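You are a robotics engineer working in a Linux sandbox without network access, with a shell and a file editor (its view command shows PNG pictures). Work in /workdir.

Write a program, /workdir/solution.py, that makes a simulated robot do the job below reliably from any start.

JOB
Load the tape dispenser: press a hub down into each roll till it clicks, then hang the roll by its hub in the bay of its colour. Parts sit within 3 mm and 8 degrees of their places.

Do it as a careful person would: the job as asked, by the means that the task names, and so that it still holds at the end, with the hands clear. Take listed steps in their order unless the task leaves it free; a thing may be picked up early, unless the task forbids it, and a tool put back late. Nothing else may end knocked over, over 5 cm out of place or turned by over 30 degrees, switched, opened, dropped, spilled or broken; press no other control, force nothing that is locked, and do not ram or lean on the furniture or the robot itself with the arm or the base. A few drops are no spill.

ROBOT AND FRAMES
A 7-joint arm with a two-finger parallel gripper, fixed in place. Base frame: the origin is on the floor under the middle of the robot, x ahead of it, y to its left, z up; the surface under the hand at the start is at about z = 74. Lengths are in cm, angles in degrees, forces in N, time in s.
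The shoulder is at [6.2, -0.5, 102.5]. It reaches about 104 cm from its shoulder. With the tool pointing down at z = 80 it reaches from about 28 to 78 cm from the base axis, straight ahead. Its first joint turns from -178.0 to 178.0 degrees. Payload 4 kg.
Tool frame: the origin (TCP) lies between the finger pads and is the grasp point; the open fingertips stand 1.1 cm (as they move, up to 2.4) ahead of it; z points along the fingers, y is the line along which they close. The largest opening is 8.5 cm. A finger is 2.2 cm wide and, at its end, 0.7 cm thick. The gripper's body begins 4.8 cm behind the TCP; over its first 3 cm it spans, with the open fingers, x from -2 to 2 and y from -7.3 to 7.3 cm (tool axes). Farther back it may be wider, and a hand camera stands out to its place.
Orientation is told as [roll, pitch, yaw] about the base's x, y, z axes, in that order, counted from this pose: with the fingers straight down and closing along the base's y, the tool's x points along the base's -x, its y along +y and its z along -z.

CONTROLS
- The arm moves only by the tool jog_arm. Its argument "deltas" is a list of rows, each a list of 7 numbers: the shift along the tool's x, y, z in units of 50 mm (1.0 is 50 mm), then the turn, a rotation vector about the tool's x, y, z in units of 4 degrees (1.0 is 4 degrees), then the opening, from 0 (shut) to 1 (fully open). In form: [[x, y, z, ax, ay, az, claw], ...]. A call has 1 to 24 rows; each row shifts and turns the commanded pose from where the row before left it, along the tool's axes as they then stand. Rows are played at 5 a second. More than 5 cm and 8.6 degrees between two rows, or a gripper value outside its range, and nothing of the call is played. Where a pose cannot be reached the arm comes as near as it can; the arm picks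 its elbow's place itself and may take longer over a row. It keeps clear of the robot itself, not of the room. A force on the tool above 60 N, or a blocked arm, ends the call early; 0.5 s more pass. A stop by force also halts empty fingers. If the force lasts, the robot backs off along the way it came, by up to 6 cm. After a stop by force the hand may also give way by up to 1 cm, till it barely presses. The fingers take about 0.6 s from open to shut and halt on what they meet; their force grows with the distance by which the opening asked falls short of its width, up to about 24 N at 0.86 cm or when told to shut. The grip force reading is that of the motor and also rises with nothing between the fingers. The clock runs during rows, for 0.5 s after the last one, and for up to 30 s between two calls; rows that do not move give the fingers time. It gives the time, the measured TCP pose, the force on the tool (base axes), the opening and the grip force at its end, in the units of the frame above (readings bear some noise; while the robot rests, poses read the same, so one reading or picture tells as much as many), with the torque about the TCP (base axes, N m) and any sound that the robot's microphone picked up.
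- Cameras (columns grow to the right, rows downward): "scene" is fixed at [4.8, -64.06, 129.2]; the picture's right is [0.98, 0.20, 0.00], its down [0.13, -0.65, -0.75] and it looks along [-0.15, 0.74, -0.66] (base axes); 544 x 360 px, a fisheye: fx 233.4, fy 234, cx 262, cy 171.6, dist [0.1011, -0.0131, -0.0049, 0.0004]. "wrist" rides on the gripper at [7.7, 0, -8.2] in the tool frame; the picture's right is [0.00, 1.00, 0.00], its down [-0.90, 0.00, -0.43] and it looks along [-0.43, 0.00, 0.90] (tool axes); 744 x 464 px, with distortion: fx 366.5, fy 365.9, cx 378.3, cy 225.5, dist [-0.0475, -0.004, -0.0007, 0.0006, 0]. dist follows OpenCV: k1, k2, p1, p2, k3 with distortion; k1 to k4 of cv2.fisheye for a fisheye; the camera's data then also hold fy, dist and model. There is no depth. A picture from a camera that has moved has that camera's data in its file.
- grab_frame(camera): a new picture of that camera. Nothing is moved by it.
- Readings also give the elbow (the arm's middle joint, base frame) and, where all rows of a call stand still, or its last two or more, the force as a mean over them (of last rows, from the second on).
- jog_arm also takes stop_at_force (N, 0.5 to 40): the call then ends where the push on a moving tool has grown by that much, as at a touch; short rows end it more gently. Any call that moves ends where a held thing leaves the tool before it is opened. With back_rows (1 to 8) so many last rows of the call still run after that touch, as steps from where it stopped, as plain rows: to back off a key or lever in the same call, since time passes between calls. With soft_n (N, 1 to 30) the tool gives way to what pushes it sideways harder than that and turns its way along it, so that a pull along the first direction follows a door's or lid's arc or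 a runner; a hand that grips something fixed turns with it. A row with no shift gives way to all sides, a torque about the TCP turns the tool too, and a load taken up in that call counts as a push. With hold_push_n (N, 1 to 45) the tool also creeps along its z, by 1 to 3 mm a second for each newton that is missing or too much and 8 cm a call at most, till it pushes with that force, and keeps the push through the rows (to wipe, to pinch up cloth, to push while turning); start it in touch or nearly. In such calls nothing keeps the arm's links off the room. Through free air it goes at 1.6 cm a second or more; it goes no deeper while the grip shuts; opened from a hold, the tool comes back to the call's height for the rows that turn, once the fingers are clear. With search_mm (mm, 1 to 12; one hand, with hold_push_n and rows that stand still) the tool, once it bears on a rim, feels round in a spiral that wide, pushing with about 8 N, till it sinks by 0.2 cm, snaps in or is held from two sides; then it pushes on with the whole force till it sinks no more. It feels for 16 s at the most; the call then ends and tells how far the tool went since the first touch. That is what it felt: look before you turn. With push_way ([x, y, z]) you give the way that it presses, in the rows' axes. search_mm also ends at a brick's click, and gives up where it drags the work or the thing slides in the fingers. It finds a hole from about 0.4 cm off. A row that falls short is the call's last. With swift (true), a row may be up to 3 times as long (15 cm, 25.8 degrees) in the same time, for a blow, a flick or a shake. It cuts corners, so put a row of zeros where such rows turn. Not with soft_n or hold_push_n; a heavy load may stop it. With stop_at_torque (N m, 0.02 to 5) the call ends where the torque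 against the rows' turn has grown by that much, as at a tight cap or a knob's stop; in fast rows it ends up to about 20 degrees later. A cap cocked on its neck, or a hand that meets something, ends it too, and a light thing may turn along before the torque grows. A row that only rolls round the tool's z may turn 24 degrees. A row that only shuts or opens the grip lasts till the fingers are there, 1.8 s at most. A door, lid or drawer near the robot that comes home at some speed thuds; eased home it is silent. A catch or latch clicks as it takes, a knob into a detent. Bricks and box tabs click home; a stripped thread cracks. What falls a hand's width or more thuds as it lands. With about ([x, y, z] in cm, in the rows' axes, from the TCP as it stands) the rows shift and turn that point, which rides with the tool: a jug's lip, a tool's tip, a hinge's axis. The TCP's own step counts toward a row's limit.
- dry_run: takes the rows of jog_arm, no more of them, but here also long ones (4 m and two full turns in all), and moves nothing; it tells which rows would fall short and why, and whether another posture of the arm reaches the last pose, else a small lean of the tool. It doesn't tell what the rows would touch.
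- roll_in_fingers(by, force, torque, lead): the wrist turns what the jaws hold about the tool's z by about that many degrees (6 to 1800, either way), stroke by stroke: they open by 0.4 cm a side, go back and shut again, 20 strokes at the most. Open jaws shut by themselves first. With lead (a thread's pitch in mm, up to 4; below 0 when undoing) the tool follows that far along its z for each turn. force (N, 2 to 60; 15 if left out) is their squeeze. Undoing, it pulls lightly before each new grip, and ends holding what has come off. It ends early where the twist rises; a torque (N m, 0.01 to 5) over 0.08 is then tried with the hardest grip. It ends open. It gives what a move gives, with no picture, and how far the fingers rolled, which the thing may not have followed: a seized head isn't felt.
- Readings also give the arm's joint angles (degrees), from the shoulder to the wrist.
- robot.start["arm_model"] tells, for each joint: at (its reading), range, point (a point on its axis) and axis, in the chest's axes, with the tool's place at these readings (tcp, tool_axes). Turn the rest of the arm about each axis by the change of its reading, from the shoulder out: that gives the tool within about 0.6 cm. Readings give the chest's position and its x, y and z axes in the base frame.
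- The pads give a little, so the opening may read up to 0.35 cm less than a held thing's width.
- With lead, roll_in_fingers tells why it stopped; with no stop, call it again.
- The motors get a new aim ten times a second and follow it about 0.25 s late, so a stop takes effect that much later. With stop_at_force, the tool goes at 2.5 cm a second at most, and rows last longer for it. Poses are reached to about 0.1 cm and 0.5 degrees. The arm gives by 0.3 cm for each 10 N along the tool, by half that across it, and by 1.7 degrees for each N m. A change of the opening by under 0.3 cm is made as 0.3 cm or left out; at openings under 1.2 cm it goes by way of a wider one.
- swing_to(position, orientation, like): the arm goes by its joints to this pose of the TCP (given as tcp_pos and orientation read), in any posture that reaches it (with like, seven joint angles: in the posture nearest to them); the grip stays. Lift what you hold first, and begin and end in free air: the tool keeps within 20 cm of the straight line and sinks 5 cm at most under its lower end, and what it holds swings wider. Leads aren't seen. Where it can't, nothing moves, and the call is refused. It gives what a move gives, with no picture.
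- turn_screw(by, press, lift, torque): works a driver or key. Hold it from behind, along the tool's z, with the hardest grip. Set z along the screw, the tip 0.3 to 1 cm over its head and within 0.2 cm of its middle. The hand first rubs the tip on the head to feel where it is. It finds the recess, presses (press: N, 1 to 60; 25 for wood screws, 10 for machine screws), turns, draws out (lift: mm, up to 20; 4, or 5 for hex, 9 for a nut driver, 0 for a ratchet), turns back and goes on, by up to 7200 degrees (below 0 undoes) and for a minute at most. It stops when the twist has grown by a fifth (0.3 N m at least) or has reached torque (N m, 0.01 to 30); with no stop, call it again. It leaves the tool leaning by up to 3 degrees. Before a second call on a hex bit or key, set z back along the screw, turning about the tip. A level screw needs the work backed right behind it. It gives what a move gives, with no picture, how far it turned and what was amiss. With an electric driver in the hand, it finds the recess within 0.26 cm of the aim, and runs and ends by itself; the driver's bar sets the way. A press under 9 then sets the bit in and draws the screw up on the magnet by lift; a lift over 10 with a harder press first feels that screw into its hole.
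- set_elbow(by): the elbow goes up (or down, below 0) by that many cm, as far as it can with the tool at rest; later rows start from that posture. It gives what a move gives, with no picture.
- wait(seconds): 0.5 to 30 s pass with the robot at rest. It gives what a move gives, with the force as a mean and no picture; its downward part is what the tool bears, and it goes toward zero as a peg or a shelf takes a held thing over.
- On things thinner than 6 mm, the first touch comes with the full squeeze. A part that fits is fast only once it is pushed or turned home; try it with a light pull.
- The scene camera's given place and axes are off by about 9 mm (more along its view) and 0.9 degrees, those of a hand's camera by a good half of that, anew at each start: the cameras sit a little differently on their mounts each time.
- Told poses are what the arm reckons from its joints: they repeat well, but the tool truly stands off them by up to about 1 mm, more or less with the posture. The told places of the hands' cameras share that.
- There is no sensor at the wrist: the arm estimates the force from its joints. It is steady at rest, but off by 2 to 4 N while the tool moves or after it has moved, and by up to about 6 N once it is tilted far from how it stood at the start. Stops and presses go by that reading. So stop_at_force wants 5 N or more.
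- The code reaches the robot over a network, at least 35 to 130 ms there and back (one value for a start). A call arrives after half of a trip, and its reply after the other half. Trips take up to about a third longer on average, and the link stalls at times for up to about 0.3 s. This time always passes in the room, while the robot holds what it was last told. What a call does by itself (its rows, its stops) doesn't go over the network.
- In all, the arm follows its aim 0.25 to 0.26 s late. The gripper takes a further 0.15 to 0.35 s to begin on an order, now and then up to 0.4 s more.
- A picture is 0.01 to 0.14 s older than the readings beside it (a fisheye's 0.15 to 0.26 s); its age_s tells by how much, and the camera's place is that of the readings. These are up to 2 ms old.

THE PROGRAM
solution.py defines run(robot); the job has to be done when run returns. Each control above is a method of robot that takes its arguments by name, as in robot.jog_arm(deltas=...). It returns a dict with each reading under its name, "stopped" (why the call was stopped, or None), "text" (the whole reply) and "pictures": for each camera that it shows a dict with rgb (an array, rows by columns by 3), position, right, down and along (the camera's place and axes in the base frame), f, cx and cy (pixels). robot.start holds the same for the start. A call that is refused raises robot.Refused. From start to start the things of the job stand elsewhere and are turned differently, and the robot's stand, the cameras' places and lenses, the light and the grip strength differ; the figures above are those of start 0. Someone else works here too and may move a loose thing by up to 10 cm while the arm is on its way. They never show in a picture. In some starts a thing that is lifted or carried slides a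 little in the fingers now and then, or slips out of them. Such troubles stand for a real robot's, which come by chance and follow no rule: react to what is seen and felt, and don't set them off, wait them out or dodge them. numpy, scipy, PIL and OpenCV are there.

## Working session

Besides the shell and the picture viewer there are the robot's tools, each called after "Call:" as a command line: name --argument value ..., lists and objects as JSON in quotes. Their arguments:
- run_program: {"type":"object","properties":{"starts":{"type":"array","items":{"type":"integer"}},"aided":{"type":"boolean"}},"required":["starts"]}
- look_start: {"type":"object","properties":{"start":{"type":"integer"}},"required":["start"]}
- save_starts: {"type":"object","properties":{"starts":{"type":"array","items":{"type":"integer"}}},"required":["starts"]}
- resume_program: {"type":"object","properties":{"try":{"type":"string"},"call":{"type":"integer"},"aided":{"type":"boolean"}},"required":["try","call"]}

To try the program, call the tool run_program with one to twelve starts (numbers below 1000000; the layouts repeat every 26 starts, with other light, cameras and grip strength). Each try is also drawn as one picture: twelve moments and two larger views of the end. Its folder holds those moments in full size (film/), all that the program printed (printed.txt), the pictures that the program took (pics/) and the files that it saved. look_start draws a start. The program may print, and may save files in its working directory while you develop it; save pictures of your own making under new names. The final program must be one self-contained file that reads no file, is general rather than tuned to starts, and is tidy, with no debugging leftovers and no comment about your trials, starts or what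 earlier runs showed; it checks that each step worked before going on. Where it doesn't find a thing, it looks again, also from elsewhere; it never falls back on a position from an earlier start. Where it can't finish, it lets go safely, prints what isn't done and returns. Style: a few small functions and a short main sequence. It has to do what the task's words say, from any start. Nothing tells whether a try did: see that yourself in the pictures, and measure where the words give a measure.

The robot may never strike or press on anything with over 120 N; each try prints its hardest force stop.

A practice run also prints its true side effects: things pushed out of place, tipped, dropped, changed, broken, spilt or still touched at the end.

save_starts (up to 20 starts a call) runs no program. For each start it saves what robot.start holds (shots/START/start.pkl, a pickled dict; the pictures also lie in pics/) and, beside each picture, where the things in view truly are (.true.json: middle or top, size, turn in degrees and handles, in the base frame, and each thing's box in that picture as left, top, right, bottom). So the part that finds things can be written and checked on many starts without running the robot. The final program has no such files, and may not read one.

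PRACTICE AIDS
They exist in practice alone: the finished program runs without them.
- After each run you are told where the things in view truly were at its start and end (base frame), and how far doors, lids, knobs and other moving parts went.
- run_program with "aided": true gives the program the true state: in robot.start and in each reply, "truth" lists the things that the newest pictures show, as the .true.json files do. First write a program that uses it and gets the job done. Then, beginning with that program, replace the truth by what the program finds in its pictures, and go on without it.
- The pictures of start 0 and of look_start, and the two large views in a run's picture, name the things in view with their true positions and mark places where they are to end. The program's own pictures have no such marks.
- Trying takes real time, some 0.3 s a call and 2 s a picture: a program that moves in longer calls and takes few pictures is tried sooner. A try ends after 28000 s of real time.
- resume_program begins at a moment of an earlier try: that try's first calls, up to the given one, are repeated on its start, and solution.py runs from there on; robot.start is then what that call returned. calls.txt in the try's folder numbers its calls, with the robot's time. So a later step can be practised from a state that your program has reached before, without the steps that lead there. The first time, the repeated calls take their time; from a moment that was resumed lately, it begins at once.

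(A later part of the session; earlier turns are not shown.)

Call:
run_program --starts '[3]' --aided true

```text
start 3: the program ran to its end; ended at 67 s after 42 calls; force stops 0; side effects: none; picture: runs/007_start3/film.png
truly, at the start (base frame, cm): tape dispenser middle [63.4, 7.6, 77.1], turned -90.0 degrees; cream tape roll middle [65.0, 34.7, 77.1], turned -90.0 degrees; red tape roll middle [55.8, 34.8, 77.1], turned -90.0 degrees; blue tape roll middle [64.9, 25.5, 77.1], turned -90.0 degrees; green tape roll middle [55.7, 25.6, 77.1], turned -90.0 degrees; tape hub middle [47.8, -9.9, 75.9], turned -177.0 degrees; tape hub middle [51.1, -18.9, 75.9], turned 155.0 degrees; tape hub middle [58.8, -6.7, 76.2], turned 140.0 degrees; tape hub middle [62.4, -26.5, 75.3], turned 149.0 degrees; roll block middle [60.3, 30.1, 75.4], turned -90.0 degrees; green craft board middle [68.2, 7.6, 74.3], turned -90.0 degrees
truly, at the end (base frame, cm): tape dispenser middle [63.4, 7.6, 77.1], turned -90.0 degrees; cream tape roll middle [65.0, 34.7, 77.1], turned -90.0 degrees; red tape roll middle [55.8, 34.8, 77.1], turned -90.0 degrees; blue tape roll middle [64.9, 25.5, 77.1], turned -90.0 degrees; green tape roll middle [55.7, 25.6, 77.1], turned -90.0 degrees; tape hub middle [47.8, -9.9, 75.9], turned -177.0 degrees; tape hub middle [51.1, -18.9, 75.9], turned 155.0 degrees; tape hub middle [58.8, -6.7, 76.2], turned 140.0 degrees; tape hub middle [62.4, -26.5, 75.3], turned 149.0 degrees; roll block middle [60.3, 30.1, 75.4], turned -90.0 degrees; green craft board middle [68.2, 7.6, 74.3], turned -90.0 degrees; yellow t-shirt middle [65.3, 63.0, 77.5], its own corners (two of the hem, then the upper outer ends) [[57.2, 63.5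, 74.2], [64.8, 65.3, 74.1], [66.9, 53.2, 74.1], [59.2, 70.3, 74.3]], the middle of its top edge [74.4, 57.8, 74.2], 17% lying open; dispenser leaflet middle [85.8, 7.5, 87.9], turned -90.0 degrees
2 1.6 [-34.  13.   0.  96. -15.  53.  41.] [-34.1  13.5  -0.2  95.5 -14.7  53.4  40.8] 6.8 [50.4, -22.01, 104.47]
1 0.8 [  8.   5.   0. 106.   4.  47. -11.] [  3.    5.5  -6.  105.5   5.2  47.5 -11.7] 10.4 [50.34, 5.05, 104.4]
1 0.7 [ 44.  22.   0.  84.  18.  59. -51.] [ 43.   21.7  -1.6  84.   18.4  59.3 -51.7] 13.4 [50.43, 32.05, 104.37]
1 0.4 [ 37.  28.   0.  83.  31.  43. -56.] [ 37.   28.3  -0.2  82.6  31.   43.4 -55. ] 15.3 [63.36, 29.93, 103.17]
1 0.6 [  7.  16.   0. 102.   9.  27. -14.] [  7.4  16.2   0.5 101.6   8.6  26.8 -13.6] 18.4 [63.32, 5.01, 103.14]
1 0.9 [-27.  22.   0.  94. -28.  35.  46.] [-27.5  21.6  -0.3  93.7 -27.8  35.   46. ] 22.4 [63.33, -20.06, 103.16]
1 0.5 [-24.  20.   0. 127. -30.  16.  52.] [-25.2  20.2  -1.  127.4 -29.6  15.8  51.6] 24.9 [45.38, -12.86, 86.45]
1 0.5 [  4.  19.  22. 131. -47.  17.  59.] [  2.6  18.8  20.2 130.6 -43.6  16.9  55.9] 27.1 [45.42, -6.91, 86.46]
1 0.5 [-35.  27.   0. 114. -28.  25.  58.] [-3.450e+01  2.700e+01  1.000e-01  1.141e+02 -2.810e+01  2.460e+01
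  5.880e+01] 29.7 [48.75, -21.98, 86.46]
1 0.3 [-27.  24.   0. 120. -26.  20.  50.] [-25.7  24.1   1.  119.8 -27.8  19.9  51.5] 31.1 [48.72, -15.94, 86.46]
1 0.5 [-14.  29.   0. 110. -12.  22.  25.] [-12.8  28.7   1.3 109.7 -13.5  23.   25.5] 33.3 [56.41, -9.64, 86.75]
1 0.4 [ -6.  28.   0. 112.  -5.  21.  10.] [-5.400e+00  2.770e+01  1.000e-01  1.115e+02 -5.200e+00  2.120e+01
  1.010e+01] 35.0 [56.41, -3.71, 86.8]
1 0.6 [-34.  41.   0.  87. -19.  37.  48.] [-35.   41.1  -1.1  86.8 -17.6  36.6  47. ] 37.8 [59.93, -29.54, 85.78]
1 0.3 [-29.  38.   0.  94. -18.  32.  42.] [-28.6  37.7  -0.3  93.7 -17.3  31.8  41.8] 39.1 [60.03, -23.46, 85.88]
1 0.8 [ 10.  27.   0. 107.  12.  22. -20.] [ 11.5  26.6   1.7 107.    9.5  21.8 -18.2] 43.1 [60.09, 7.62, 90.4]
1 0.5 [30. 31.  0. 83.  2. 46. -6.] [29.3 30.6 -0.8 83.5  3.  46.  -6.5] 45.4 [59.05, 29.51, 96.87]
1 0.4 [30. 37.  0. 94.  4. 29. -8.] [29.8 37.5 -0.2 94.2  3.8 28.2 -7.9] 47.3 [58.16, 29.11, 85.88]
2 1.7 [ 17.  48.   0.  65. -22.  67.  96.] [ 16.   48.3  -2.4  65.1 -19.7  67.   95.1] 54.2 [60.82, 28.04, 89.0]
3 2.8 [  41.   51.    0.   60.   21.   73. -102.] [  41.2   50.8    1.7   59.7   19.4   72.3 -101.7] 66.7 [59.11, 31.81, 88.9]
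```

```bash
cd /workdir; sed -i '/print(len(way)/d' dev/e4.py; cat src/*.py dev/e4.py > solution.py
```

```text
(no output)
```

Call:
run_program --starts '[105,106,109,111,114,116,120,121,125,128,129,104]' --aided true

```text
start 105: the program ran to its end; ended at 64 s after 42 calls; force stops 0; side effects: none; picture: runs/008_start105/film.png
truly, at the start (base frame, cm): tape dispenser middle [68.3, 0.6, 77.1], turned -172.0 degrees; cream tape roll middle [72.2, 33.3, 77.1], turned -91.0 degrees; red tape roll middle [63.0, 33.5, 77.1], turned -91.0 degrees; blue tape roll middle [72.0, 24.1, 77.1], turned -91.0 degrees; green tape roll middle [62.8, 24.3, 77.1], turned -91.0 degrees; tape hub middle [57.3, -14.4, 75.9], turned -55.0 degrees; tape hub middle [59.8, -31.1, 75.3], turned -126.0 degrees; tape hub middle [70.1, -12.5, 77.2], turned -91.0 degrees; tape hub middle [76.2, -29.2, 75.3], turned -47.0 degrees; hub block middle [66.7, -15.7, 75.3], turned -91.0 degrees; green craft board middle [75.1, 6.1, 74.3], turned -91.0 degrees; roll block middle [67.5, 28.8, 75.4], turned -91.0 degrees; dispenser leaflet middle [92.7, 5.8, 87.9], turned -91.0 degrees
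truly, at the end (base frame, cm): tape dispenser middle [68.3, 0.6, 77.1], turned -172.0 degrees; cream tape roll middle [72.2, 33.3, 77.1], turned -91.0 degrees; red tape roll middle [63.0, 33.5, 77.1], turned -91.0 degrees; blue tape roll middle [72.0, 24.1, 77.1], turned -91.0 degrees; green tape roll middle [62.8, 24.3, 77.1], turned -91.0 degrees; tape hub middle [57.3, -14.4, 75.9], turned -55.0 degrees; tape hub middle [59.8, -31.1, 75.3], turned -126.0 degrees; tape hub middle [70.1, -12.5, 77.2], turned -91.0 degrees; tape hub middle [76.2, -29.2, 75.3], turned -47.0 degrees; roll block middle [67.5, 28.8, 75.4], turned -91.0 degrees; green craft board middle [75.1, 6.1, 74.3], turned -91.0 degrees; yellow t-shirt middle [75.3, 58.0, 77.5], its own corners (two of the hem, then the upper outer ends) [[67.2, 58.5, 74.2], [74.8, 60.3, 74.1], [76.9, 48.2, 74.1], [69.2, 65.3, 74.3]], the middle of its top edge [84.4, 52.8, 74.2], 17% lying open; dispenser leaflet middle [92.7, 5.8, 87.9], turned -91.0 degrees

start 106: the program ran to its end; ended at 62 s after 41 calls; force stops 0; side effects: none; picture: runs/008_start106/film.png
truly, at the start (base frame, cm): tape dispenser middle [62.4, 13.1, 77.1], turned 174.0 degrees; cream tape roll middle [65.6, 35.0, 77.1], turned -89.0 degrees; red tape roll middle [56.4, 34.8, 77.1], turned -89.0 degrees; blue tape roll middle [65.7, 25.8, 77.1], turned -89.0 degrees; green tape roll middle [56.5, 25.6, 77.1], turned -89.0 degrees; tape hub middle [53.9, -5.3, 75.9], turned 154.0 degrees; tape hub middle [54.6, -15.0, 76.4], turned -178.0 degrees; tape hub middle [70.9, -12.0, 75.9], turned -157.0 degrees; tape hub middle [65.2, -17.4, 77.2], turned -89.0 degrees
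truly, at the end (base frame, cm): tape dispenser middle [62.4, 13.1, 77.1], turned 174.0 degrees; cream tape roll middle [65.6, 35.0, 77.1], turned -89.0 degrees; red tape roll middle [56.4, 34.8, 77.1], turned -89.0 degrees; blue tape roll middle [65.7, 25.8, 77.1], turned -89.0 degrees; green tape roll middle [56.5, 25.6, 77.1], turned -89.0 degrees; tape hub middle [53.9, -5.3, 75.9], turned 154.0 degrees; tape hub middle [54.6, -15.0, 76.4], turned -178.0 degrees; tape hub middle [70.9, -12.0, 75.9], turned -157.0 degrees; tape hub middle [65.2, -17.4, 77.2], turned -89.0 degrees; roll block middle [61.1, 30.3, 75.4], turned -89.0 degrees; green craft board middle [69.5, 7.9, 74.3], turned -89.0 degrees; yellow t-shirt middle [70.3, 63.0, 77.5], its own corners (two of the hem, then the upper outer ends) [[62.2, 63.5, 74.2], [69.8, 65.3, 74.1], [71.9, 53.2, 74.1], [64.2, 70.3, 74.3]], the middle of its top edge [79.4, 57.8, 74.2], 17% lying open; dispenser leaflet middle [87.0, 8.2, 87.9], turned -89.0 degrees

start 109: the program ran to its end; ended at 64 s after 41 calls; force stops 0; side effects: none; picture: runs/008_start109/film.png
truly, at the start (base frame, cm): tape dispenser middle [66.7, 16.0, 77.1], turned 44.0 degrees; cream tape roll middle [72.3, 41.9, 77.1], turned -96.0 degrees; red tape roll middle [63.1, 42.8, 77.1], turned -96.0 degrees; blue tape roll middle [71.3, 32.7, 77.1], turned -96.0 degrees; green tape roll middle [62.2, 33.7, 77.1], turned -96.0 degrees; tape hub middle [59.7, -2.8, 77.2], turned -96.0 degrees; tape hub middle [55.8, -22.5, 75.4], turned -165.0 degrees; tape hub middle [70.5, -15.8, 75.9], turned -134.0 degrees
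truly, at the end (base frame, cm): tape dispenser middle [66.7, 16.0, 77.1], turned 44.0 degrees; cream tape roll middle [72.3, 41.9, 77.1], turned -96.0 degrees; red tape roll middle [63.1, 42.8, 77.1], turned -96.0 degrees; blue tape roll middle [71.3, 32.7, 77.1], turned -96.0 degrees; green tape roll middle [62.2, 33.7, 77.1], turned -96.0 degrees; tape hub middle [59.7, -2.8, 77.2], turned -96.0 degrees; tape hub middle [55.8, -22.5, 75.4], turned -165.0 degrees; tape hub middle [70.5, -15.8, 75.9], turned -134.0 degrees; roll block middle [67.2, 37.8, 75.4], turned -96.0 degrees; green craft board middle [72.8, 14.6, 74.3], turned -96.0 degrees; yellow t-shirt middle [70.3, 68.0, 77.5], its own corners (two of the hem, then the upper outer ends) [[62.2, 68.5, 74.2], [69.8, 70.3, 74.1], [71.9, 58.2, 74.1], [64.2, 75.3, 74.3]], the middle of its top edge [79.4, 62.8, 74.2], 17% lying open; dispenser leaflet middle [90.3, 12.8, 87.9], turned -96.0 degrees

start 111: the program ran to its end; ended at 72 s after 43 calls; force stops 0; side effects: none; picture: runs/008_start111/film.png
truly, at the start (base frame, cm): tape dispenser middle [60.8, 8.7, 77.1], turned -172.0 degrees; cream tape roll middle [64.6, 35.5, 77.1], turned -92.0 degrees; red tape roll middle [55.4, 35.9, 77.1], turned -92.0 degrees; blue tape roll middle [64.2, 26.4, 77.1], turned -92.0 degrees; green tape roll middle [55.0, 26.7, 77.1], turned -92.0 degrees; tape hub middle [49.0, -9.7, 75.9], turned 166.0 degrees; tape hub middle [46.5, -28.6, 75.3], turned -171.0 degrees; tape hub middle [65.8, -12.1, 76.0], turned 43.0 degrees; tape hub middle [65.4, -18.3, 76.3], turned 0.0 degrees; hub block middle [58.1, -13.3, 75.3], turned -92.0 degrees; green craft board middle [66.9, 8.3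, 74.3], turned -92.0 degrees; sticky pad middle [56.9, -53.7, 76.2], turned -90.0 degrees
truly, at the end (base frame, cm): tape dispenser middle [60.8, 8.7, 77.1], turned -172.0 degrees; cream tape roll middle [64.6, 35.5, 77.1], turned -92.0 degrees; red tape roll middle [55.4, 35.9, 77.1], turned -92.0 degrees; blue tape roll middle [64.2, 26.4, 77.1], turned -92.0 degrees; green tape roll middle [55.0, 26.7, 77.1], turned -92.0 degrees; tape hub middle [49.0, -9.7, 75.9], turned 166.0 degrees; tape hub middle [46.5, -28.6, 75.3], turned -171.0 degrees; tape hub middle [65.8, -12.1, 76.0], turned 43.0 degrees; tape hub middle [65.4, -18.3, 76.3], turned 0.0 degrees; roll block middle [59.8, 31.1, 75.4], turned -92.0 degrees; green craft board middle [66.9, 8.3, 74.3], turned -92.0 degrees; yellow t-shirt middle [65.3, 63.0, 77.5], its own corners (two of the hem, then the upper outer ends) [[57.2, 63.5, 74.2], [64.8, 65.3, 74.1], [66.9, 53.2, 74.1], [59.2, 70.3, 74.3]], the middle of its top edge [74.4, 57.8, 74.2], 17% lying open; dispenser leaflet middle [84.5, 7.6, 87.9], turned -92.0 degrees

start 114: the program ran to its end; ended at 66 s after 41 calls; force stops 0; side effects: none; picture: runs/008_start114/film.png
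truly, at the start (base frame, cm): tape dispenser middle [64.0, 11.9, 77.1], turned 22.0 degrees; cream tape roll middle [71.6, 42.9, 77.1], turned -94.0 degrees; red tape roll middle [62.4, 43.6, 77.1], turned -94.0 degrees; blue tape roll middle [70.9, 33.8, 77.1], turned -94.0 degrees; green tape roll middle [61.8, 34.4, 77.1], turned -94.0 degrees; tape hub middle [53.2, -3.5, 75.9], turned -175.0 degrees; tape hub middle [61.0, -13.9, 75.9], turned -65.0 degrees; tape hub middle [67.2, -2.7, 77.2], turned -94.0 degrees; tape hub middle [70.2, -15.9, 75.7], turned -62.0 degrees; hub block middle [63.7, -5.7, 75.3], turned -94.0 degrees; green craft board middle [73.1, 15.7, 74.3], turned -94.0 degrees; dispenser leaflet middle [90.7, 14.5, 87.9], turned -94.0 degrees; roll block middle [66.7, 38.7, 75.4], turned -94.0 degrees
truly, at the end (base frame, cm): tape dispenser middle [64.0, 11.9, 77.1], turned 22.0 degrees; cream tape roll middle [71.6, 42.9, 77.1], turned -94.0 degrees; red tape roll middle [62.4, 43.6, 77.1], turned -94.0 degrees; blue tape roll middle [70.9, 33.8, 77.1], turned -94.0 degrees; green tape roll middle [61.8, 34.4, 77.1], turned -94.0 degrees; tape hub middle [53.2, -3.5, 75.9], turned -175.0 degrees; tape hub middle [61.0, -13.9, 75.9], turned -65.0 degrees; tape hub middle [67.2, -2.7, 77.2], turned -94.0 degrees; tape hub middle [70.2, -15.9, 75.7], turned -62.0 degrees; roll block middle [66.7, 38.7, 75.4], turned -94.0 degrees; green craft board middle [73.1, 15.7, 74.3], turned -94.0 degrees; yellow t-shirt middle [70.3, 68.0, 77.5], its own corners (two of the hem, then the upper outer ends) [[62.2, 68.5, 74.2], [69.8, 70.3, 74.1], [71.9, 58.2, 74.1], [64.2, 75.3, 74.3]], the middle of its top edge [79.4, 62.8, 74.2], 17% lying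 open; dispenser leaflet middle [90.7, 14.5, 87.9], turned -94.0 degrees

start 116: the program ran to its end; ended at 59 s after 42 calls; force stops 0; side effects: none; picture: runs/008_start116/film.png
truly, at the start (base frame, cm): tape dispenser middle [64.6, 3.5, 77.1], turned -177.0 degrees; cream tape roll middle [66.5, 27.3, 77.1], turned -84.0 degrees; red tape roll middle [57.3, 26.4, 77.1], turned -84.0 degrees; blue tape roll middle [67.4, 18.2, 77.1], turned -84.0 degrees; green tape roll middle [58.2, 17.2, 77.1], turned -84.0 degrees; tape hub middle [58.9, -20.5, 75.9], turned 4.0 degrees; tape hub middle [66.2, -30.3, 75.9], turned -32.0 degrees; tape hub middle [76.2, -21.9, 75.9], turned -46.0 degrees; tape hub middle [74.2, -31.8, 75.3], turned -131.0 degrees; roll block middle [62.4, 22.3, 75.4], turned -84.0 degrees
truly, at the end (base frame, cm): tape dispenser middle [64.6, 3.5, 77.1], turned -177.0 degrees; cream tape roll middle [66.5, 27.3, 77.1], turned -84.0 degrees; red tape roll middle [57.3, 26.4, 77.1], turned -84.0 degrees; blue tape roll middle [67.4, 18.2, 77.1], turned -84.0 degrees; green tape roll middle [58.2, 17.2, 77.1], turned -84.0 degrees; tape hub middle [58.9, -20.5, 75.9], turned 4.0 degrees; tape hub middle [66.2, -30.3, 75.9], turned -32.0 degrees; tape hub middle [76.2, -21.9, 75.9], turned -46.0 degrees; tape hub middle [74.2, -31.8, 75.3], turned -131.0 degrees; roll block middle [62.4, 22.3, 75.4], turned -84.0 degrees; green craft board middle [72.6, 0.7, 74.3], turned -84.0 degrees; dispenser leaflet middle [90.1, 2.5, 87.9], turned -84.0 degrees; yellow t-shirt middle [70.3, 58.0, 77.5], its own corners (two of the hem, then the upper outer ends) [[62.2, 58.5, 74.2], [69.8, 60.3, 74.1], [71.9,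 48.2, 74.1], [64.2, 65.3, 74.3]], the middle of its top edge [79.4, 52.8, 74.2], 17% lying open

start 120: the program ran to its end; ended at 66 s after 43 calls; force stops 0; side effects: none; picture: runs/008_start120/film.png
truly, at the start (base frame, cm): tape dispenser middle [66.4, 0.0, 77.1], turned -87.0 degrees; cream tape roll middle [66.4, 27.1, 77.1], turned -87.0 degrees; red tape roll middle [57.2, 26.7, 77.1], turned -87.0 degrees; blue tape roll middle [66.9, 17.9, 77.1], turned -87.0 degrees; green tape roll middle [57.7, 17.5, 77.1], turned -87.0 degrees; tape hub middle [52.1, -23.1, 75.9], turned 105.0 degrees; tape hub middle [54.0, -29.8, 75.9], turned -115.0 degrees; tape hub middle [62.8, -14.3, 76.0], turned 90.0 degrees; tape hub middle [65.3, -35.5, 75.3], turned 42.0 degrees; hub block middle [64.3, -22.1, 75.3], turned -87.0 degrees; green craft board middle [71.2, 0.2, 74.3], turned -87.0 degrees
truly, at the end (base frame, cm): tape dispenser middle [66.4, 0.0, 77.1], turned -87.0 degrees; cream tape roll middle [66.4, 27.1, 77.1], turned -87.0 degrees; red tape roll middle [57.2, 26.7, 77.1], turned -87.0 degrees; blue tape roll middle [66.9, 17.9, 77.1], turned -87.0 degrees; green tape roll middle [57.7, 17.5, 77.1], turned -87.0 degrees; roll block middle [62.0, 22.3, 75.4], turned -87.0 degrees; green craft board middle [71.2, 0.2, 74.3], turned -87.0 degrees; dispenser leaflet middle [88.7, 1.1, 87.9], turned -87.0 degrees; yellow t-shirt middle [70.3, 58.0, 77.5], its own corners (two of the hem, then the upper outer ends) [[62.2, 58.5, 74.2], [69.8, 60.3, 74.1], [71.9, 48.2, 74.1], [64.2, 65.3, 74.3]], the middle of its top edge [79.4, 52.8, 74.2], 17% lying open

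start 121: the program ran to its end; ended at 69 s after 42 calls; force stops 0; side effects: none; picture: runs/008_start121/film.png
truly, at the start (base frame, cm): tape dispenser middle [64.1, 5.4, 77.1], turned -6.0 degrees; cream tape roll middle [69.6, 34.5, 77.1], turned -90.0 degrees; red tape roll middle [60.4, 34.5, 77.1], turned -90.0 degrees; blue tape roll middle [69.7, 25.3, 77.1], turned -90.0 degrees; green tape roll middle [60.5, 25.3, 77.1], turned -90.0 degrees; tape hub middle [61.9, -11.3, 77.2], turned -90.0 degrees; tape hub middle [54.2, -33.3, 75.4], turned -114.0 degrees; tape hub middle [76.9, -15.5, 75.9], turned 84.0 degrees; tape hub middle [70.3, -22.2, 76.0], turned -44.0 degrees; hub block middle [65.2, -14.6, 75.3], turned -90.0 degrees
truly, at the end (base frame, cm): tape dispenser middle [64.1, 5.4, 77.1], turned -6.0 degrees; cream tape roll middle [69.6, 34.5, 77.1], turned -90.0 degrees; red tape roll middle [60.4, 34.5, 77.1], turned -90.0 degrees; blue tape roll middle [69.7, 25.3, 77.1], turned -90.0 degrees; green tape roll middle [60.5, 25.3, 77.1], turned -90.0 degrees; tape hub middle [61.9, -11.3, 77.2], turned -90.0 degrees; tape hub middle [54.2, -33.3, 75.4], turned -114.0 degrees; tape hub middle [76.9, -15.5, 75.9], turned 84.0 degrees; roll block middle [65.1, 29.9, 75.4], turned -90.0 degrees; yellow t-shirt middle [70.3, 58.0, 77.5], its own corners (two of the hem, then the upper outer ends) [[62.2, 58.5, 74.2], [69.8, 60.3, 74.1], [71.9, 48.2, 74.1], [64.2, 65.3, 74.3]], the middle of its top edge [79.4, 52.8, 74.2], 17% lying open; green craft board middle [73.1, 7.4, 74.3], turned -90.0 degrees; dispenser leaflet middle [90.7, 7.4, 87.9], turned -90.0 degrees

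start 125: the program ran to its end; ended at 67 s after 43 calls; force stops 0; side effects: none; picture: runs/008_start125/film.png
truly, at the start (base frame, cm): tape dispenser middle [70.5, 13.1, 77.1], turned -90.0 degrees; cream tape roll middle [71.8, 40.2, 77.1], turned -90.0 degrees; red tape roll middle [62.6, 40.1, 77.1], turned -90.0 degrees; blue tape roll middle [71.9, 31.0, 77.1], turned -90.0 degrees; green tape roll middle [62.7, 30.9, 77.1], turned -90.0 degrees; tape hub middle [60.1, -14.5, 76.2], turned -127.0 degrees; tape hub middle [59.2, -19.4, 75.3], turned 20.0 degrees; tape hub middle [69.6, -0.2, 75.9], turned 117.0 degrees; tape hub middle [71.2, -25.5, 75.3], turned -25.0 degrees; hub block middle [67.4, -8.9, 75.3], turned -90.0 degrees; sticky pad middle [66.9, -48.7, 76.2], turned -90.0 degrees
truly, at the end (base frame, cm): tape dispenser middle [70.5, 13.1, 77.1], turned -90.0 degrees; cream tape roll middle [71.8, 40.2, 77.1], turned -90.0 degrees; red tape roll middle [62.6, 40.1, 77.1], turned -90.0 degrees; blue tape roll middle [71.9, 31.0, 77.1], turned -90.0 degrees; green tape roll middle [62.7, 30.9, 77.1], turned -90.0 degrees; tape hub middle [60.1, -14.5, 76.2], turned -127.0 degrees; tape hub middle [59.2, -19.4, 75.3], turned 20.0 degrees; tape hub middle [69.6, -0.2, 75.9], turned 117.0 degrees; tape hub middle [71.2, -25.5, 75.3], turned -25.0 degrees; roll block middle [67.2, 35.6, 75.4], turned -90.0 degrees; green craft board middle [75.3, 13.1, 74.3], turned -90.0 degrees; yellow t-shirt middle [75.3, 68.0, 77.5], its own corners (two of the hem, then the upper outer ends) [[67.2, 68.5, 74.2], [74.8, 70.3, 74.1], [76.9, 58.2, 74.1], [69.2, 75.3, 74.3]], the middle of its top edge [84.5, 62.7, 74.2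], 17% lying open; dispenser leaflet middle [92.9, 13.2, 87.9], turned -90.0 degrees

start 128: the program ran to its end; ended at 55 s after 40 calls; force stops 0; side effects: none; picture: runs/008_start128/film.png
truly, at the start (base frame, cm): tape dispenser middle [73.6, 10.2, 77.1], turned -95.0 degrees; cream tape roll middle [77.5, 37.1, 77.1], turned -95.0 degrees; red tape roll middle [68.3, 37.9, 77.1], turned -95.0 degrees; blue tape roll middle [76.6, 27.9, 77.1], turned -95.0 degrees; green tape roll middle [67.5, 28.8, 77.1], turned -95.0 degrees; tape hub middle [60.1, -5.5, 75.9], turned 173.0 degrees; tape hub middle [67.2, -23.1, 75.3], turned -24.0 degrees; tape hub middle [77.5, -5.7, 75.9], turned -6.0 degrees; tape hub middle [73.4, -27.2, 75.3], turned -103.0 degrees
truly, at the end (base frame, cm): tape dispenser middle [73.6, 10.2, 77.1], turned -95.0 degrees; cream tape roll middle [77.5, 37.1, 77.1], turned -95.0 degrees; red tape roll middle [68.3, 37.9, 77.1], turned -95.0 degrees; blue tape roll middle [76.6, 27.9, 77.1], turned -95.0 degrees; green tape roll middle [67.5, 28.8, 77.1], turned -95.0 degrees; tape hub middle [60.1, -5.5, 75.9], turned 173.0 degrees; tape hub middle [67.2, -23.1, 75.3], turned -24.0 degrees; tape hub middle [77.5, -5.7, 75.9], turned -6.0 degrees; tape hub middle [73.4, -27.2, 75.3], turned -103.0 degrees; roll block middle [72.5, 32.9, 75.4], turned -95.0 degrees; green craft board middle [78.4, 9.8, 74.3], turned -95.0 degrees; yellow t-shirt middle [75.3, 63.0, 77.5], its own corners (two of the hem, then the upper outer ends) [[67.2, 63.5, 74.2], [74.8, 65.3, 74.1], [76.9, 53.2, 74.1], [69.2, 70.3, 74.3]], the middle of its top edge [84.5, 57.7, 74.2], 17% lying open; dispenser leaflet middle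 [95.9, 8.2, 87.9], turned -95.0 degrees

start 129: the program ran to its end; ended at 68 s after 41 calls; force stops 0; side effects: none; picture: runs/008_start129/film.png
truly, at the start (base frame, cm): tape dispenser middle [60.9, 14.6, 77.1], turned 76.0 degrees; cream tape roll middle [61.5, 41.0, 77.1], turned -89.0 degrees; red tape roll middle [52.3, 40.9, 77.1], turned -89.0 degrees; blue tape roll middle [61.6, 31.8, 77.1], turned -89.0 degrees; green tape roll middle [52.4, 31.7, 77.1], turned -89.0 degrees; tape hub middle [54.8, -0.5, 76.0], turned 117.0 degrees; tape hub middle [68.6, -22.7, 75.3], turned -1.0 degrees; tape hub middle [65.4, -5.2, 76.0], turned 107.0 degrees; tape hub middle [68.1, -14.8, 75.9], turned -58.0 degrees; roll block middle [57.0, 36.4, 75.4], turned -89.0 degrees
truly, at the end (base frame, cm): tape dispenser middle [60.9, 14.6, 77.1], turned 76.0 degrees; cream tape roll middle [61.5, 41.0, 77.1], turned -89.0 degrees; red tape roll middle [52.3, 40.9, 77.1], turned -89.0 degrees; blue tape roll middle [61.6, 31.8, 77.1], turned -89.0 degrees; green tape roll middle [52.4, 31.7, 77.1], turned -89.0 degrees; tape hub middle [54.8, -0.5, 76.0], turned 117.0 degrees; tape hub middle [68.6, -22.7, 75.3], turned -1.0 degrees; tape hub middle [65.4, -5.2, 76.0], turned 107.0 degrees; tape hub middle [68.1, -14.8, 75.9], turned -58.0 degrees; roll block middle [57.0, 36.4, 75.4], turned -89.0 degrees; green craft board middle [65.3, 14.0, 74.3], turned -89.0 degrees; yellow t-shirt middle [65.3, 68.0, 77.5], its own corners (two of the hem, then the upper outer ends) [[57.2, 68.5, 74.2], [64.8, 70.3, 74.1], [66.9, 58.2, 74.1], [59.2, 75.3, 74.3]], the middle of its top edge [74.4, 62.8, 74.2], 17% lying open; dispenser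 leaflet middle [82.8, 14.2, 87.9], turned -89.0 degrees

start 104: the program ran to its end; ended at 70 s after 43 calls; force stops 0; side effects: none; picture: runs/008_start104/film.png
truly, at the start (base frame, cm): tape dispenser middle [69.0, 8.4, 77.1], turned -170.0 degrees; cream tape roll middle [71.4, 40.4, 77.1], turned -86.0 degrees; red tape roll middle [62.2, 39.9, 77.1], turned -86.0 degrees; blue tape roll middle [72.0, 31.2, 77.1], turned -86.0 degrees; green tape roll middle [62.8, 30.7, 77.1], turned -86.0 degrees; tape hub middle [63.3, -1.7, 76.3], turned 116.0 degrees; tape hub middle [59.4, -14.5, 75.9], turned -50.0 degrees; tape hub middle [78.8, 0.6, 75.9], turned -82.0 degrees; tape hub middle [78.1, -10.6, 75.9], turned -123.0 degrees; hub block middle [69.9, -8.9, 75.3], turned -86.0 degrees
truly, at the end (base frame, cm): tape dispenser middle [69.0, 8.4, 77.1], turned -170.0 degrees; cream tape roll middle [71.4, 40.4, 77.1], turned -86.0 degrees; red tape roll middle [62.2, 39.9, 77.1], turned -86.0 degrees; blue tape roll middle [72.0, 31.2, 77.1], turned -86.0 degrees; green tape roll middle [62.8, 30.7, 77.1], turned -86.0 degrees; tape hub middle [63.3, -1.7, 76.3], turned 116.0 degrees; tape hub middle [59.4, -14.5, 75.9], turned -50.0 degrees; tape hub middle [78.8, 0.6, 75.9], turned -82.0 degrees; tape hub middle [78.1, -10.6, 75.9], turned -123.0 degrees; roll block middle [67.1, 35.5, 75.4], turned -86.0 degrees; green craft board middle [76.5, 13.6, 74.3], turned -86.0 degrees; yellow t-shirt middle [75.3, 68.0, 77.5], its own corners (two of the hem, then the upper outer ends) [[67.2, 68.5, 74.2], [74.8, 70.3, 74.1], [76.9, 58.2, 74.1], [69.2, 75.3, 74.3]], the middle of its top edge [84.4, 62.8, 74.2], 17%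 lying open; dispenser leaflet middle [94.0, 14.7, 87.9], turned -86.0 degrees
```

```bash
cd /workdir && ls && wc -l src/*.py dev/*.py && cat src/a_geo.py
```

```text
dev
lst.py
mont.py
pics
pk.py
runs
shots
solution.py
src
start0
  235 src/a_geo.py
  140 src/b_vis.py
  167 src/c_arm.py
   40 dev/base.py
   15 dev/e1.py
   27 dev/e2.py
   17 dev/e3.py
   35 dev/e4.py
   52 dev/kin.py
   22 dev/m1.py
    8 dev/m2.py
   17 dev/m3.py
   28 dev/meas.py
   21 dev/t.py
    9 dev/v1.py
    9 dev/v2.py
  842 total
"""Load the tape dispenser: press a hub into each roll, then hang each roll in the bay of its colour.

The parts are found by fitting their outlines to pictures of the wrist camera. Each grip is chosen
so that both the pick and the turned-over set-down are in reach and clear of everything else.
Lengths are in cm, angles in degrees, and poses are 4 x 4 matrices in the base frame.
"""
import functools
import itertools

import cv2
import numpy as np
from numpy.linalg import inv, norm
from scipy.optimize import linear_sum_assignment
from scipy.spatial import ConvexHull
from scipy.spatial.transform import Rotation

X, Y, Z = np.eye(3)
DOWN = np.diag([-1.0, 1.0, -1.0])


class Setback(Exception):
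    """A step did not work out and has to be tried afresh."""


# ---------------------------------------------------------------- poses

def pose(position=(0, 0, 0), axes=np.eye(3)):
    result = np.eye(4)
    result[:3, :3], result[:3, 3] = axes, position
    return result


def turn(vector):
    return Rotation.from_rotvec(vector, degrees=True).as_matrix()


def shifted(frame, by):
    return pose(by) @ frame


def apply(frame, points):
    return points @ frame[..., :3, :3].swapaxes(-1, -2) + (
        frame[..., None, :3, 3] if frame.ndim > 2 else frame[:3, 3])


def unit(vectors):
    return vectors / (norm(vectors, axis=-1, keepdims=True) + 1e-9)


def angle(a, b):
    return np.degrees(np.arccos(np.clip(unit(a) @ unit(b), -1, 1)))


def tipped(heading, tilt):
    """Axes whose z leans from upright by tilt, towards heading."""
    return turn(heading * Z) @ turn(tilt * Y)


def grid(*axes):
    return np.array(list(itertools.product(*axes)), float)


def spread(start, end, step):
    """Evenly spaced points between two points, without the ends."""
    count = max(1, round(norm(np.subtract(end, start)) / step))
    return np.linspace(start, end, 2 * count + 1)[1::2]


# ---------------------------------------------------------------- shapes of the parts and the hand

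class Shape:
    """A solid made of convex pieces, with the edges that show in a picture.

    loops are closed polygons, rings are circles (x, y, z, radius) about z, and barrels are
    cylinders (radius, from z, to z) whose outline depends on where they are seen from.
    """

    def __init__(self, pieces, loops=(), rings=(), barrels=(), step=0.3):
        self.pieces, self.barrels, self.step = pieces, barrels, step
        self.planes = [np.unique(ConvexHull(piece).equations.round(5), axis=0) for piece in pieces]
        self.radius = norm(np.vstack(pieces), axis=1).max()
        self.lines = [np.empty((0, 6))]
        for loop in loops:
            self.lines += [line(a, b, step) for a, b in zip(loop, np.roll(loop, 1, 0))]
        for *centre, radius in rings:
            rim = circle(max(12, round(2 * np.pi * radius / step)))
            self.lines.append(np.hstack([centre + radius * rim, np.cross(Z, rim)]))

    def edges(self, eye):
        """Points and tangents of the edges that an eye at this place sees."""
        lines = list(self.lines)
        for (radius, low, high), side in itertools.product(self.barrels, (-1, 1)):
            distance = np.hypot(*eye[:2])
            if distance > 1.2 * radius:
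                bearing = np.arctan2(eye[1], eye[0]) + side * np.arccos(radius / distance)
                foot = radius * np.array([np.cos(bearing), np.sin(bearing), 0])
                lines.append(line(foot + low * Z, foot + high * Z, self.step * 0.7))
        lines = np.vstack(lines)
        lines = lines[~self.hides(eye, lines[:, :3])]
        return lines[:, :3], lines[:, 3:]

    def hides(self, eye, points, margin=-0.02):
        """Which of the points lie behind this solid, grown by the margin."""
        hidden = np.zeros(len(points), bool)
        for planes in self.planes:
            outside = planes[:, :3] @ eye + planes[:, 3] - margin
            rate = (points - eye) @ planes[:, :3].T + 1e-9
            enter = np.where(rate < 0, -outside / rate, 0).max(1)
            hidden |= enter < np.where(rate > 0, -outside / rate, 1).min(1).clip(max=1)
        return hidden


def line(start, end, step):
    points = spread(start, end, step)
    return np.hstack([points, np.tile(unit(np.subtract(end, start)), (len(points), 1))])


def circle(count):
    bearings = np.arange(count) * 2 * np.pi / count
    return np.stack([np.cos(bearings), np.sin(bearings), 0 * bearings], 1)


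def lathe(*profile):
    """Corners of a round piece with the given (radius, z) profile."""
    return np.vstack([radius * circle(20) + z * Z for radius, z in profile])


def rectangle(xs, ys, z):
    return grid(xs, ys, [z])[[0, 1, 3, 2]]


def round_shape(barrels, rings, pieces=()):
    return Shape([lathe((r, low), (r, high)) for r, low, high in barrels] + list(pieces),
                 rings=[(0, 0, z, r) for r, z in rings], barrels=barrels, step=0.25)


def block_shape(half, height, holes=()):
    sides = (-half, half)
    return Shape([grid(sides, sides, (0, height))], [rectangle(sides, sides, z) for z in (0, height)],
                 holes, step=0.8)


def dispenser_shape():
    """x runs along the row of bays and y away from the cutter bar; the origin is under the base."""
    pieces = [grid((-11.3, 11.3), (-5.9, 5.9), (0, 0.8)), grid((-10.9, 10.9), (-5.5, -4.0), (0, 3.6))]
    loops = [rectangle((-11.3, 11.3), (-5.9, 5.9), 0.65), rectangle((-10.8, 10.8), (-5.3, -4.2), 3.7)]
    half_cheek = np.array([(0, 3.75), (0.44, 3.75), (0.44, 4.65), (0.85, 5.05), (1.3, 5.05), (1.65, 4.65), (3, 0.8)])
    for x in BAYS:
        loops.append(rectangle((x - 1.2, x + 1.2), (-3.65, 5.45), 0.82))
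        for side in (-1, 1):
            faces = (x + 1.4 * side, x + 2.15 * side)
            pieces.append(grid(faces, (SEAT[1] - 0.44, SEAT[1] + 0.44), (0.8, 3.75)))
            outline = np.vstack([half_cheek[1:], half_cheek[:0:-1] * (-1, 1)]) + (SEAT[1], 0)
            loops += [np.insert(outline, 0, face, 1) for face in faces]
            for way in (-1, 1):
                horn = np.vstack([half_cheek[2:], (0.44, 0.8)]) * (way, 1) + (SEAT[1], 0)
                pieces.append(np.vstack([np.insert(horn, 0, face, 1) for face in faces]))
    return Shape(pieces, loops, step=0.8)


def leaflet_shape():
    """The origin is at the middle of the foot of the sheet, which leans back along x."""
    sheet = np.array([(0, -21, 0), (0, 21, 0), (14.3, 21, 26.3), (14.3, -21, 26.3)])
    return Shape([np.vstack([sheet, grid([19.3], (-21, 21), [0])])], [sheet], step=1.0)


def fingertip(opening):
    """How far the fingertips stand ahead of the TCP; they swing forward as they close."""
    return 2.41 - 1.3 * (max(opening - 1.6, 0) / 6.9) ** 2


@functools.cache
def hand_shape(opening):
    gap, tip = opening / 2, fingertip(opening)
    pad = np.vstack([grid((-1.1, 1.1), (gap, gap + 0.72), [tip]),
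                     grid((-1.1, 1.1), (gap, gap + 0.85), [tip - 1.2])])
    shank = np.vstack([pad[4:], grid((-1.15, 1.15), (gap, gap + 1.55), [tip - 3.9])])
    links = np.vstack([shank[4:], grid((-1.95, 1.95), (gap, gap + 1.2), [tip - 4.5]),
                       grid((-1.3, 1.3), [gap + 3], [tip - 4.6]), grid((-2, 2), (0.5, 6), [-8.5])])
    body = [grid((-2, 2), (-3.8, 3.8), (-6.5, -8)), lathe((3.9, -8), (4.0, -14), (4.8, -15), (4.8, -24)),
            grid((-5.3, 0), (-2, 2), (-7.9, -14)), grid((3, 8.8), (-2.3, 2.3), (-8.6, -12))]
    return Shape([piece * (1, side, 1) for piece in (pad, shank, links) for side in (-1, 1)] + body)


@functools.cache
def skin(shape, step=0.9):
    """Points all over the surface of a shape, closer together near its origin."""
    points = []
    for piece in shape.pieces:
        for a, b, c in piece[ConvexHull(piece).simplices]:
            count = int(max(norm(a - b), norm(b - c), norm(c - a)) / step * 2) + 2
            u, v = grid(*[np.linspace(0, 1, count)] * 2).T
            points.append((a + np.outer(u, b - a) + np.outer(v, c - a))[u + v < 1.001])
    points = np.vstack(points)
    size = step * np.where(norm(points, axis=1) < 6, 0.7, 1.8)[:, None]
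    first = np.unique(np.hstack([np.floor(points / size), size]), axis=0, return_index=True)[1]
    return np.vstack([points[first], *shape.pieces])


BAYS = (-8.1, -2.7, 2.7, 8.1)
SEAT = np.array([0, 1.8, 4.15])
HOLES = grid((-4.6, 4.6), (-4.6, 4.6), [1.6])
HUB_ENDS = [(0.4, -2.25, -1.25), (0.8, -1.25, -0.95), (1.55, 0.95, 1.25), (0.4, 1.25, 2.25)]
HUB_RINGS = [(0.38, -2.23), (0.8, -1.25), (1.55, 0.95), (1.55, 1.25), (0.38, 2.23)]
HUB = round_shape(HUB_ENDS + [(1.28, -0.75, 0.95)], HUB_RINGS + [(1.28, -0.75), (1.1, -0.95)],
                  [lathe((1.1, -0.95), (1.28, -0.75))])
ROLL = round_shape([(2.8, -0.95, 0.95)], [(2.8, -0.95), (2.8, 0.95), (1.42, 0.95)])
LOADED_ROLL = round_shape(HUB_ENDS + [(2.8, -0.95, 0.95)], HUB_RINGS + [(2.8, -0.95), (2.8, 0.95), (1.42, -0.95)])
ROLL_BLOCK = block_shape(8, 1.6)
HUB_BLOCK = block_shape(6, 1.4, [(x, y, 1.4, 0.5) for x, y in grid((-3.3, 3.3), (-3.3, 3.3))])
DISPENSER = dispenser_shape()
LEAFLET = leaflet_shape()


class Thing:
    def __init__(self, shape, frame, name=""):
        self.shape, self.frame, self.name = shape, frame, name

    @property
    def centre(self):
        return self.frame[:3, 3]

    @property
    def axis(self):
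        return self.frame[:3, 2]

    def edges(self, eye):
        points, tangents = self.shape.edges(apply(inv(self.frame), eye))
        return apply(self.frame, points), tangents @ self.frame[:3, :3].T

    def hides(self, eye, points, margin):
        back = inv(self.frame)
        return self.shape.hides(apply(back, eye), apply(back, points), margin)
```

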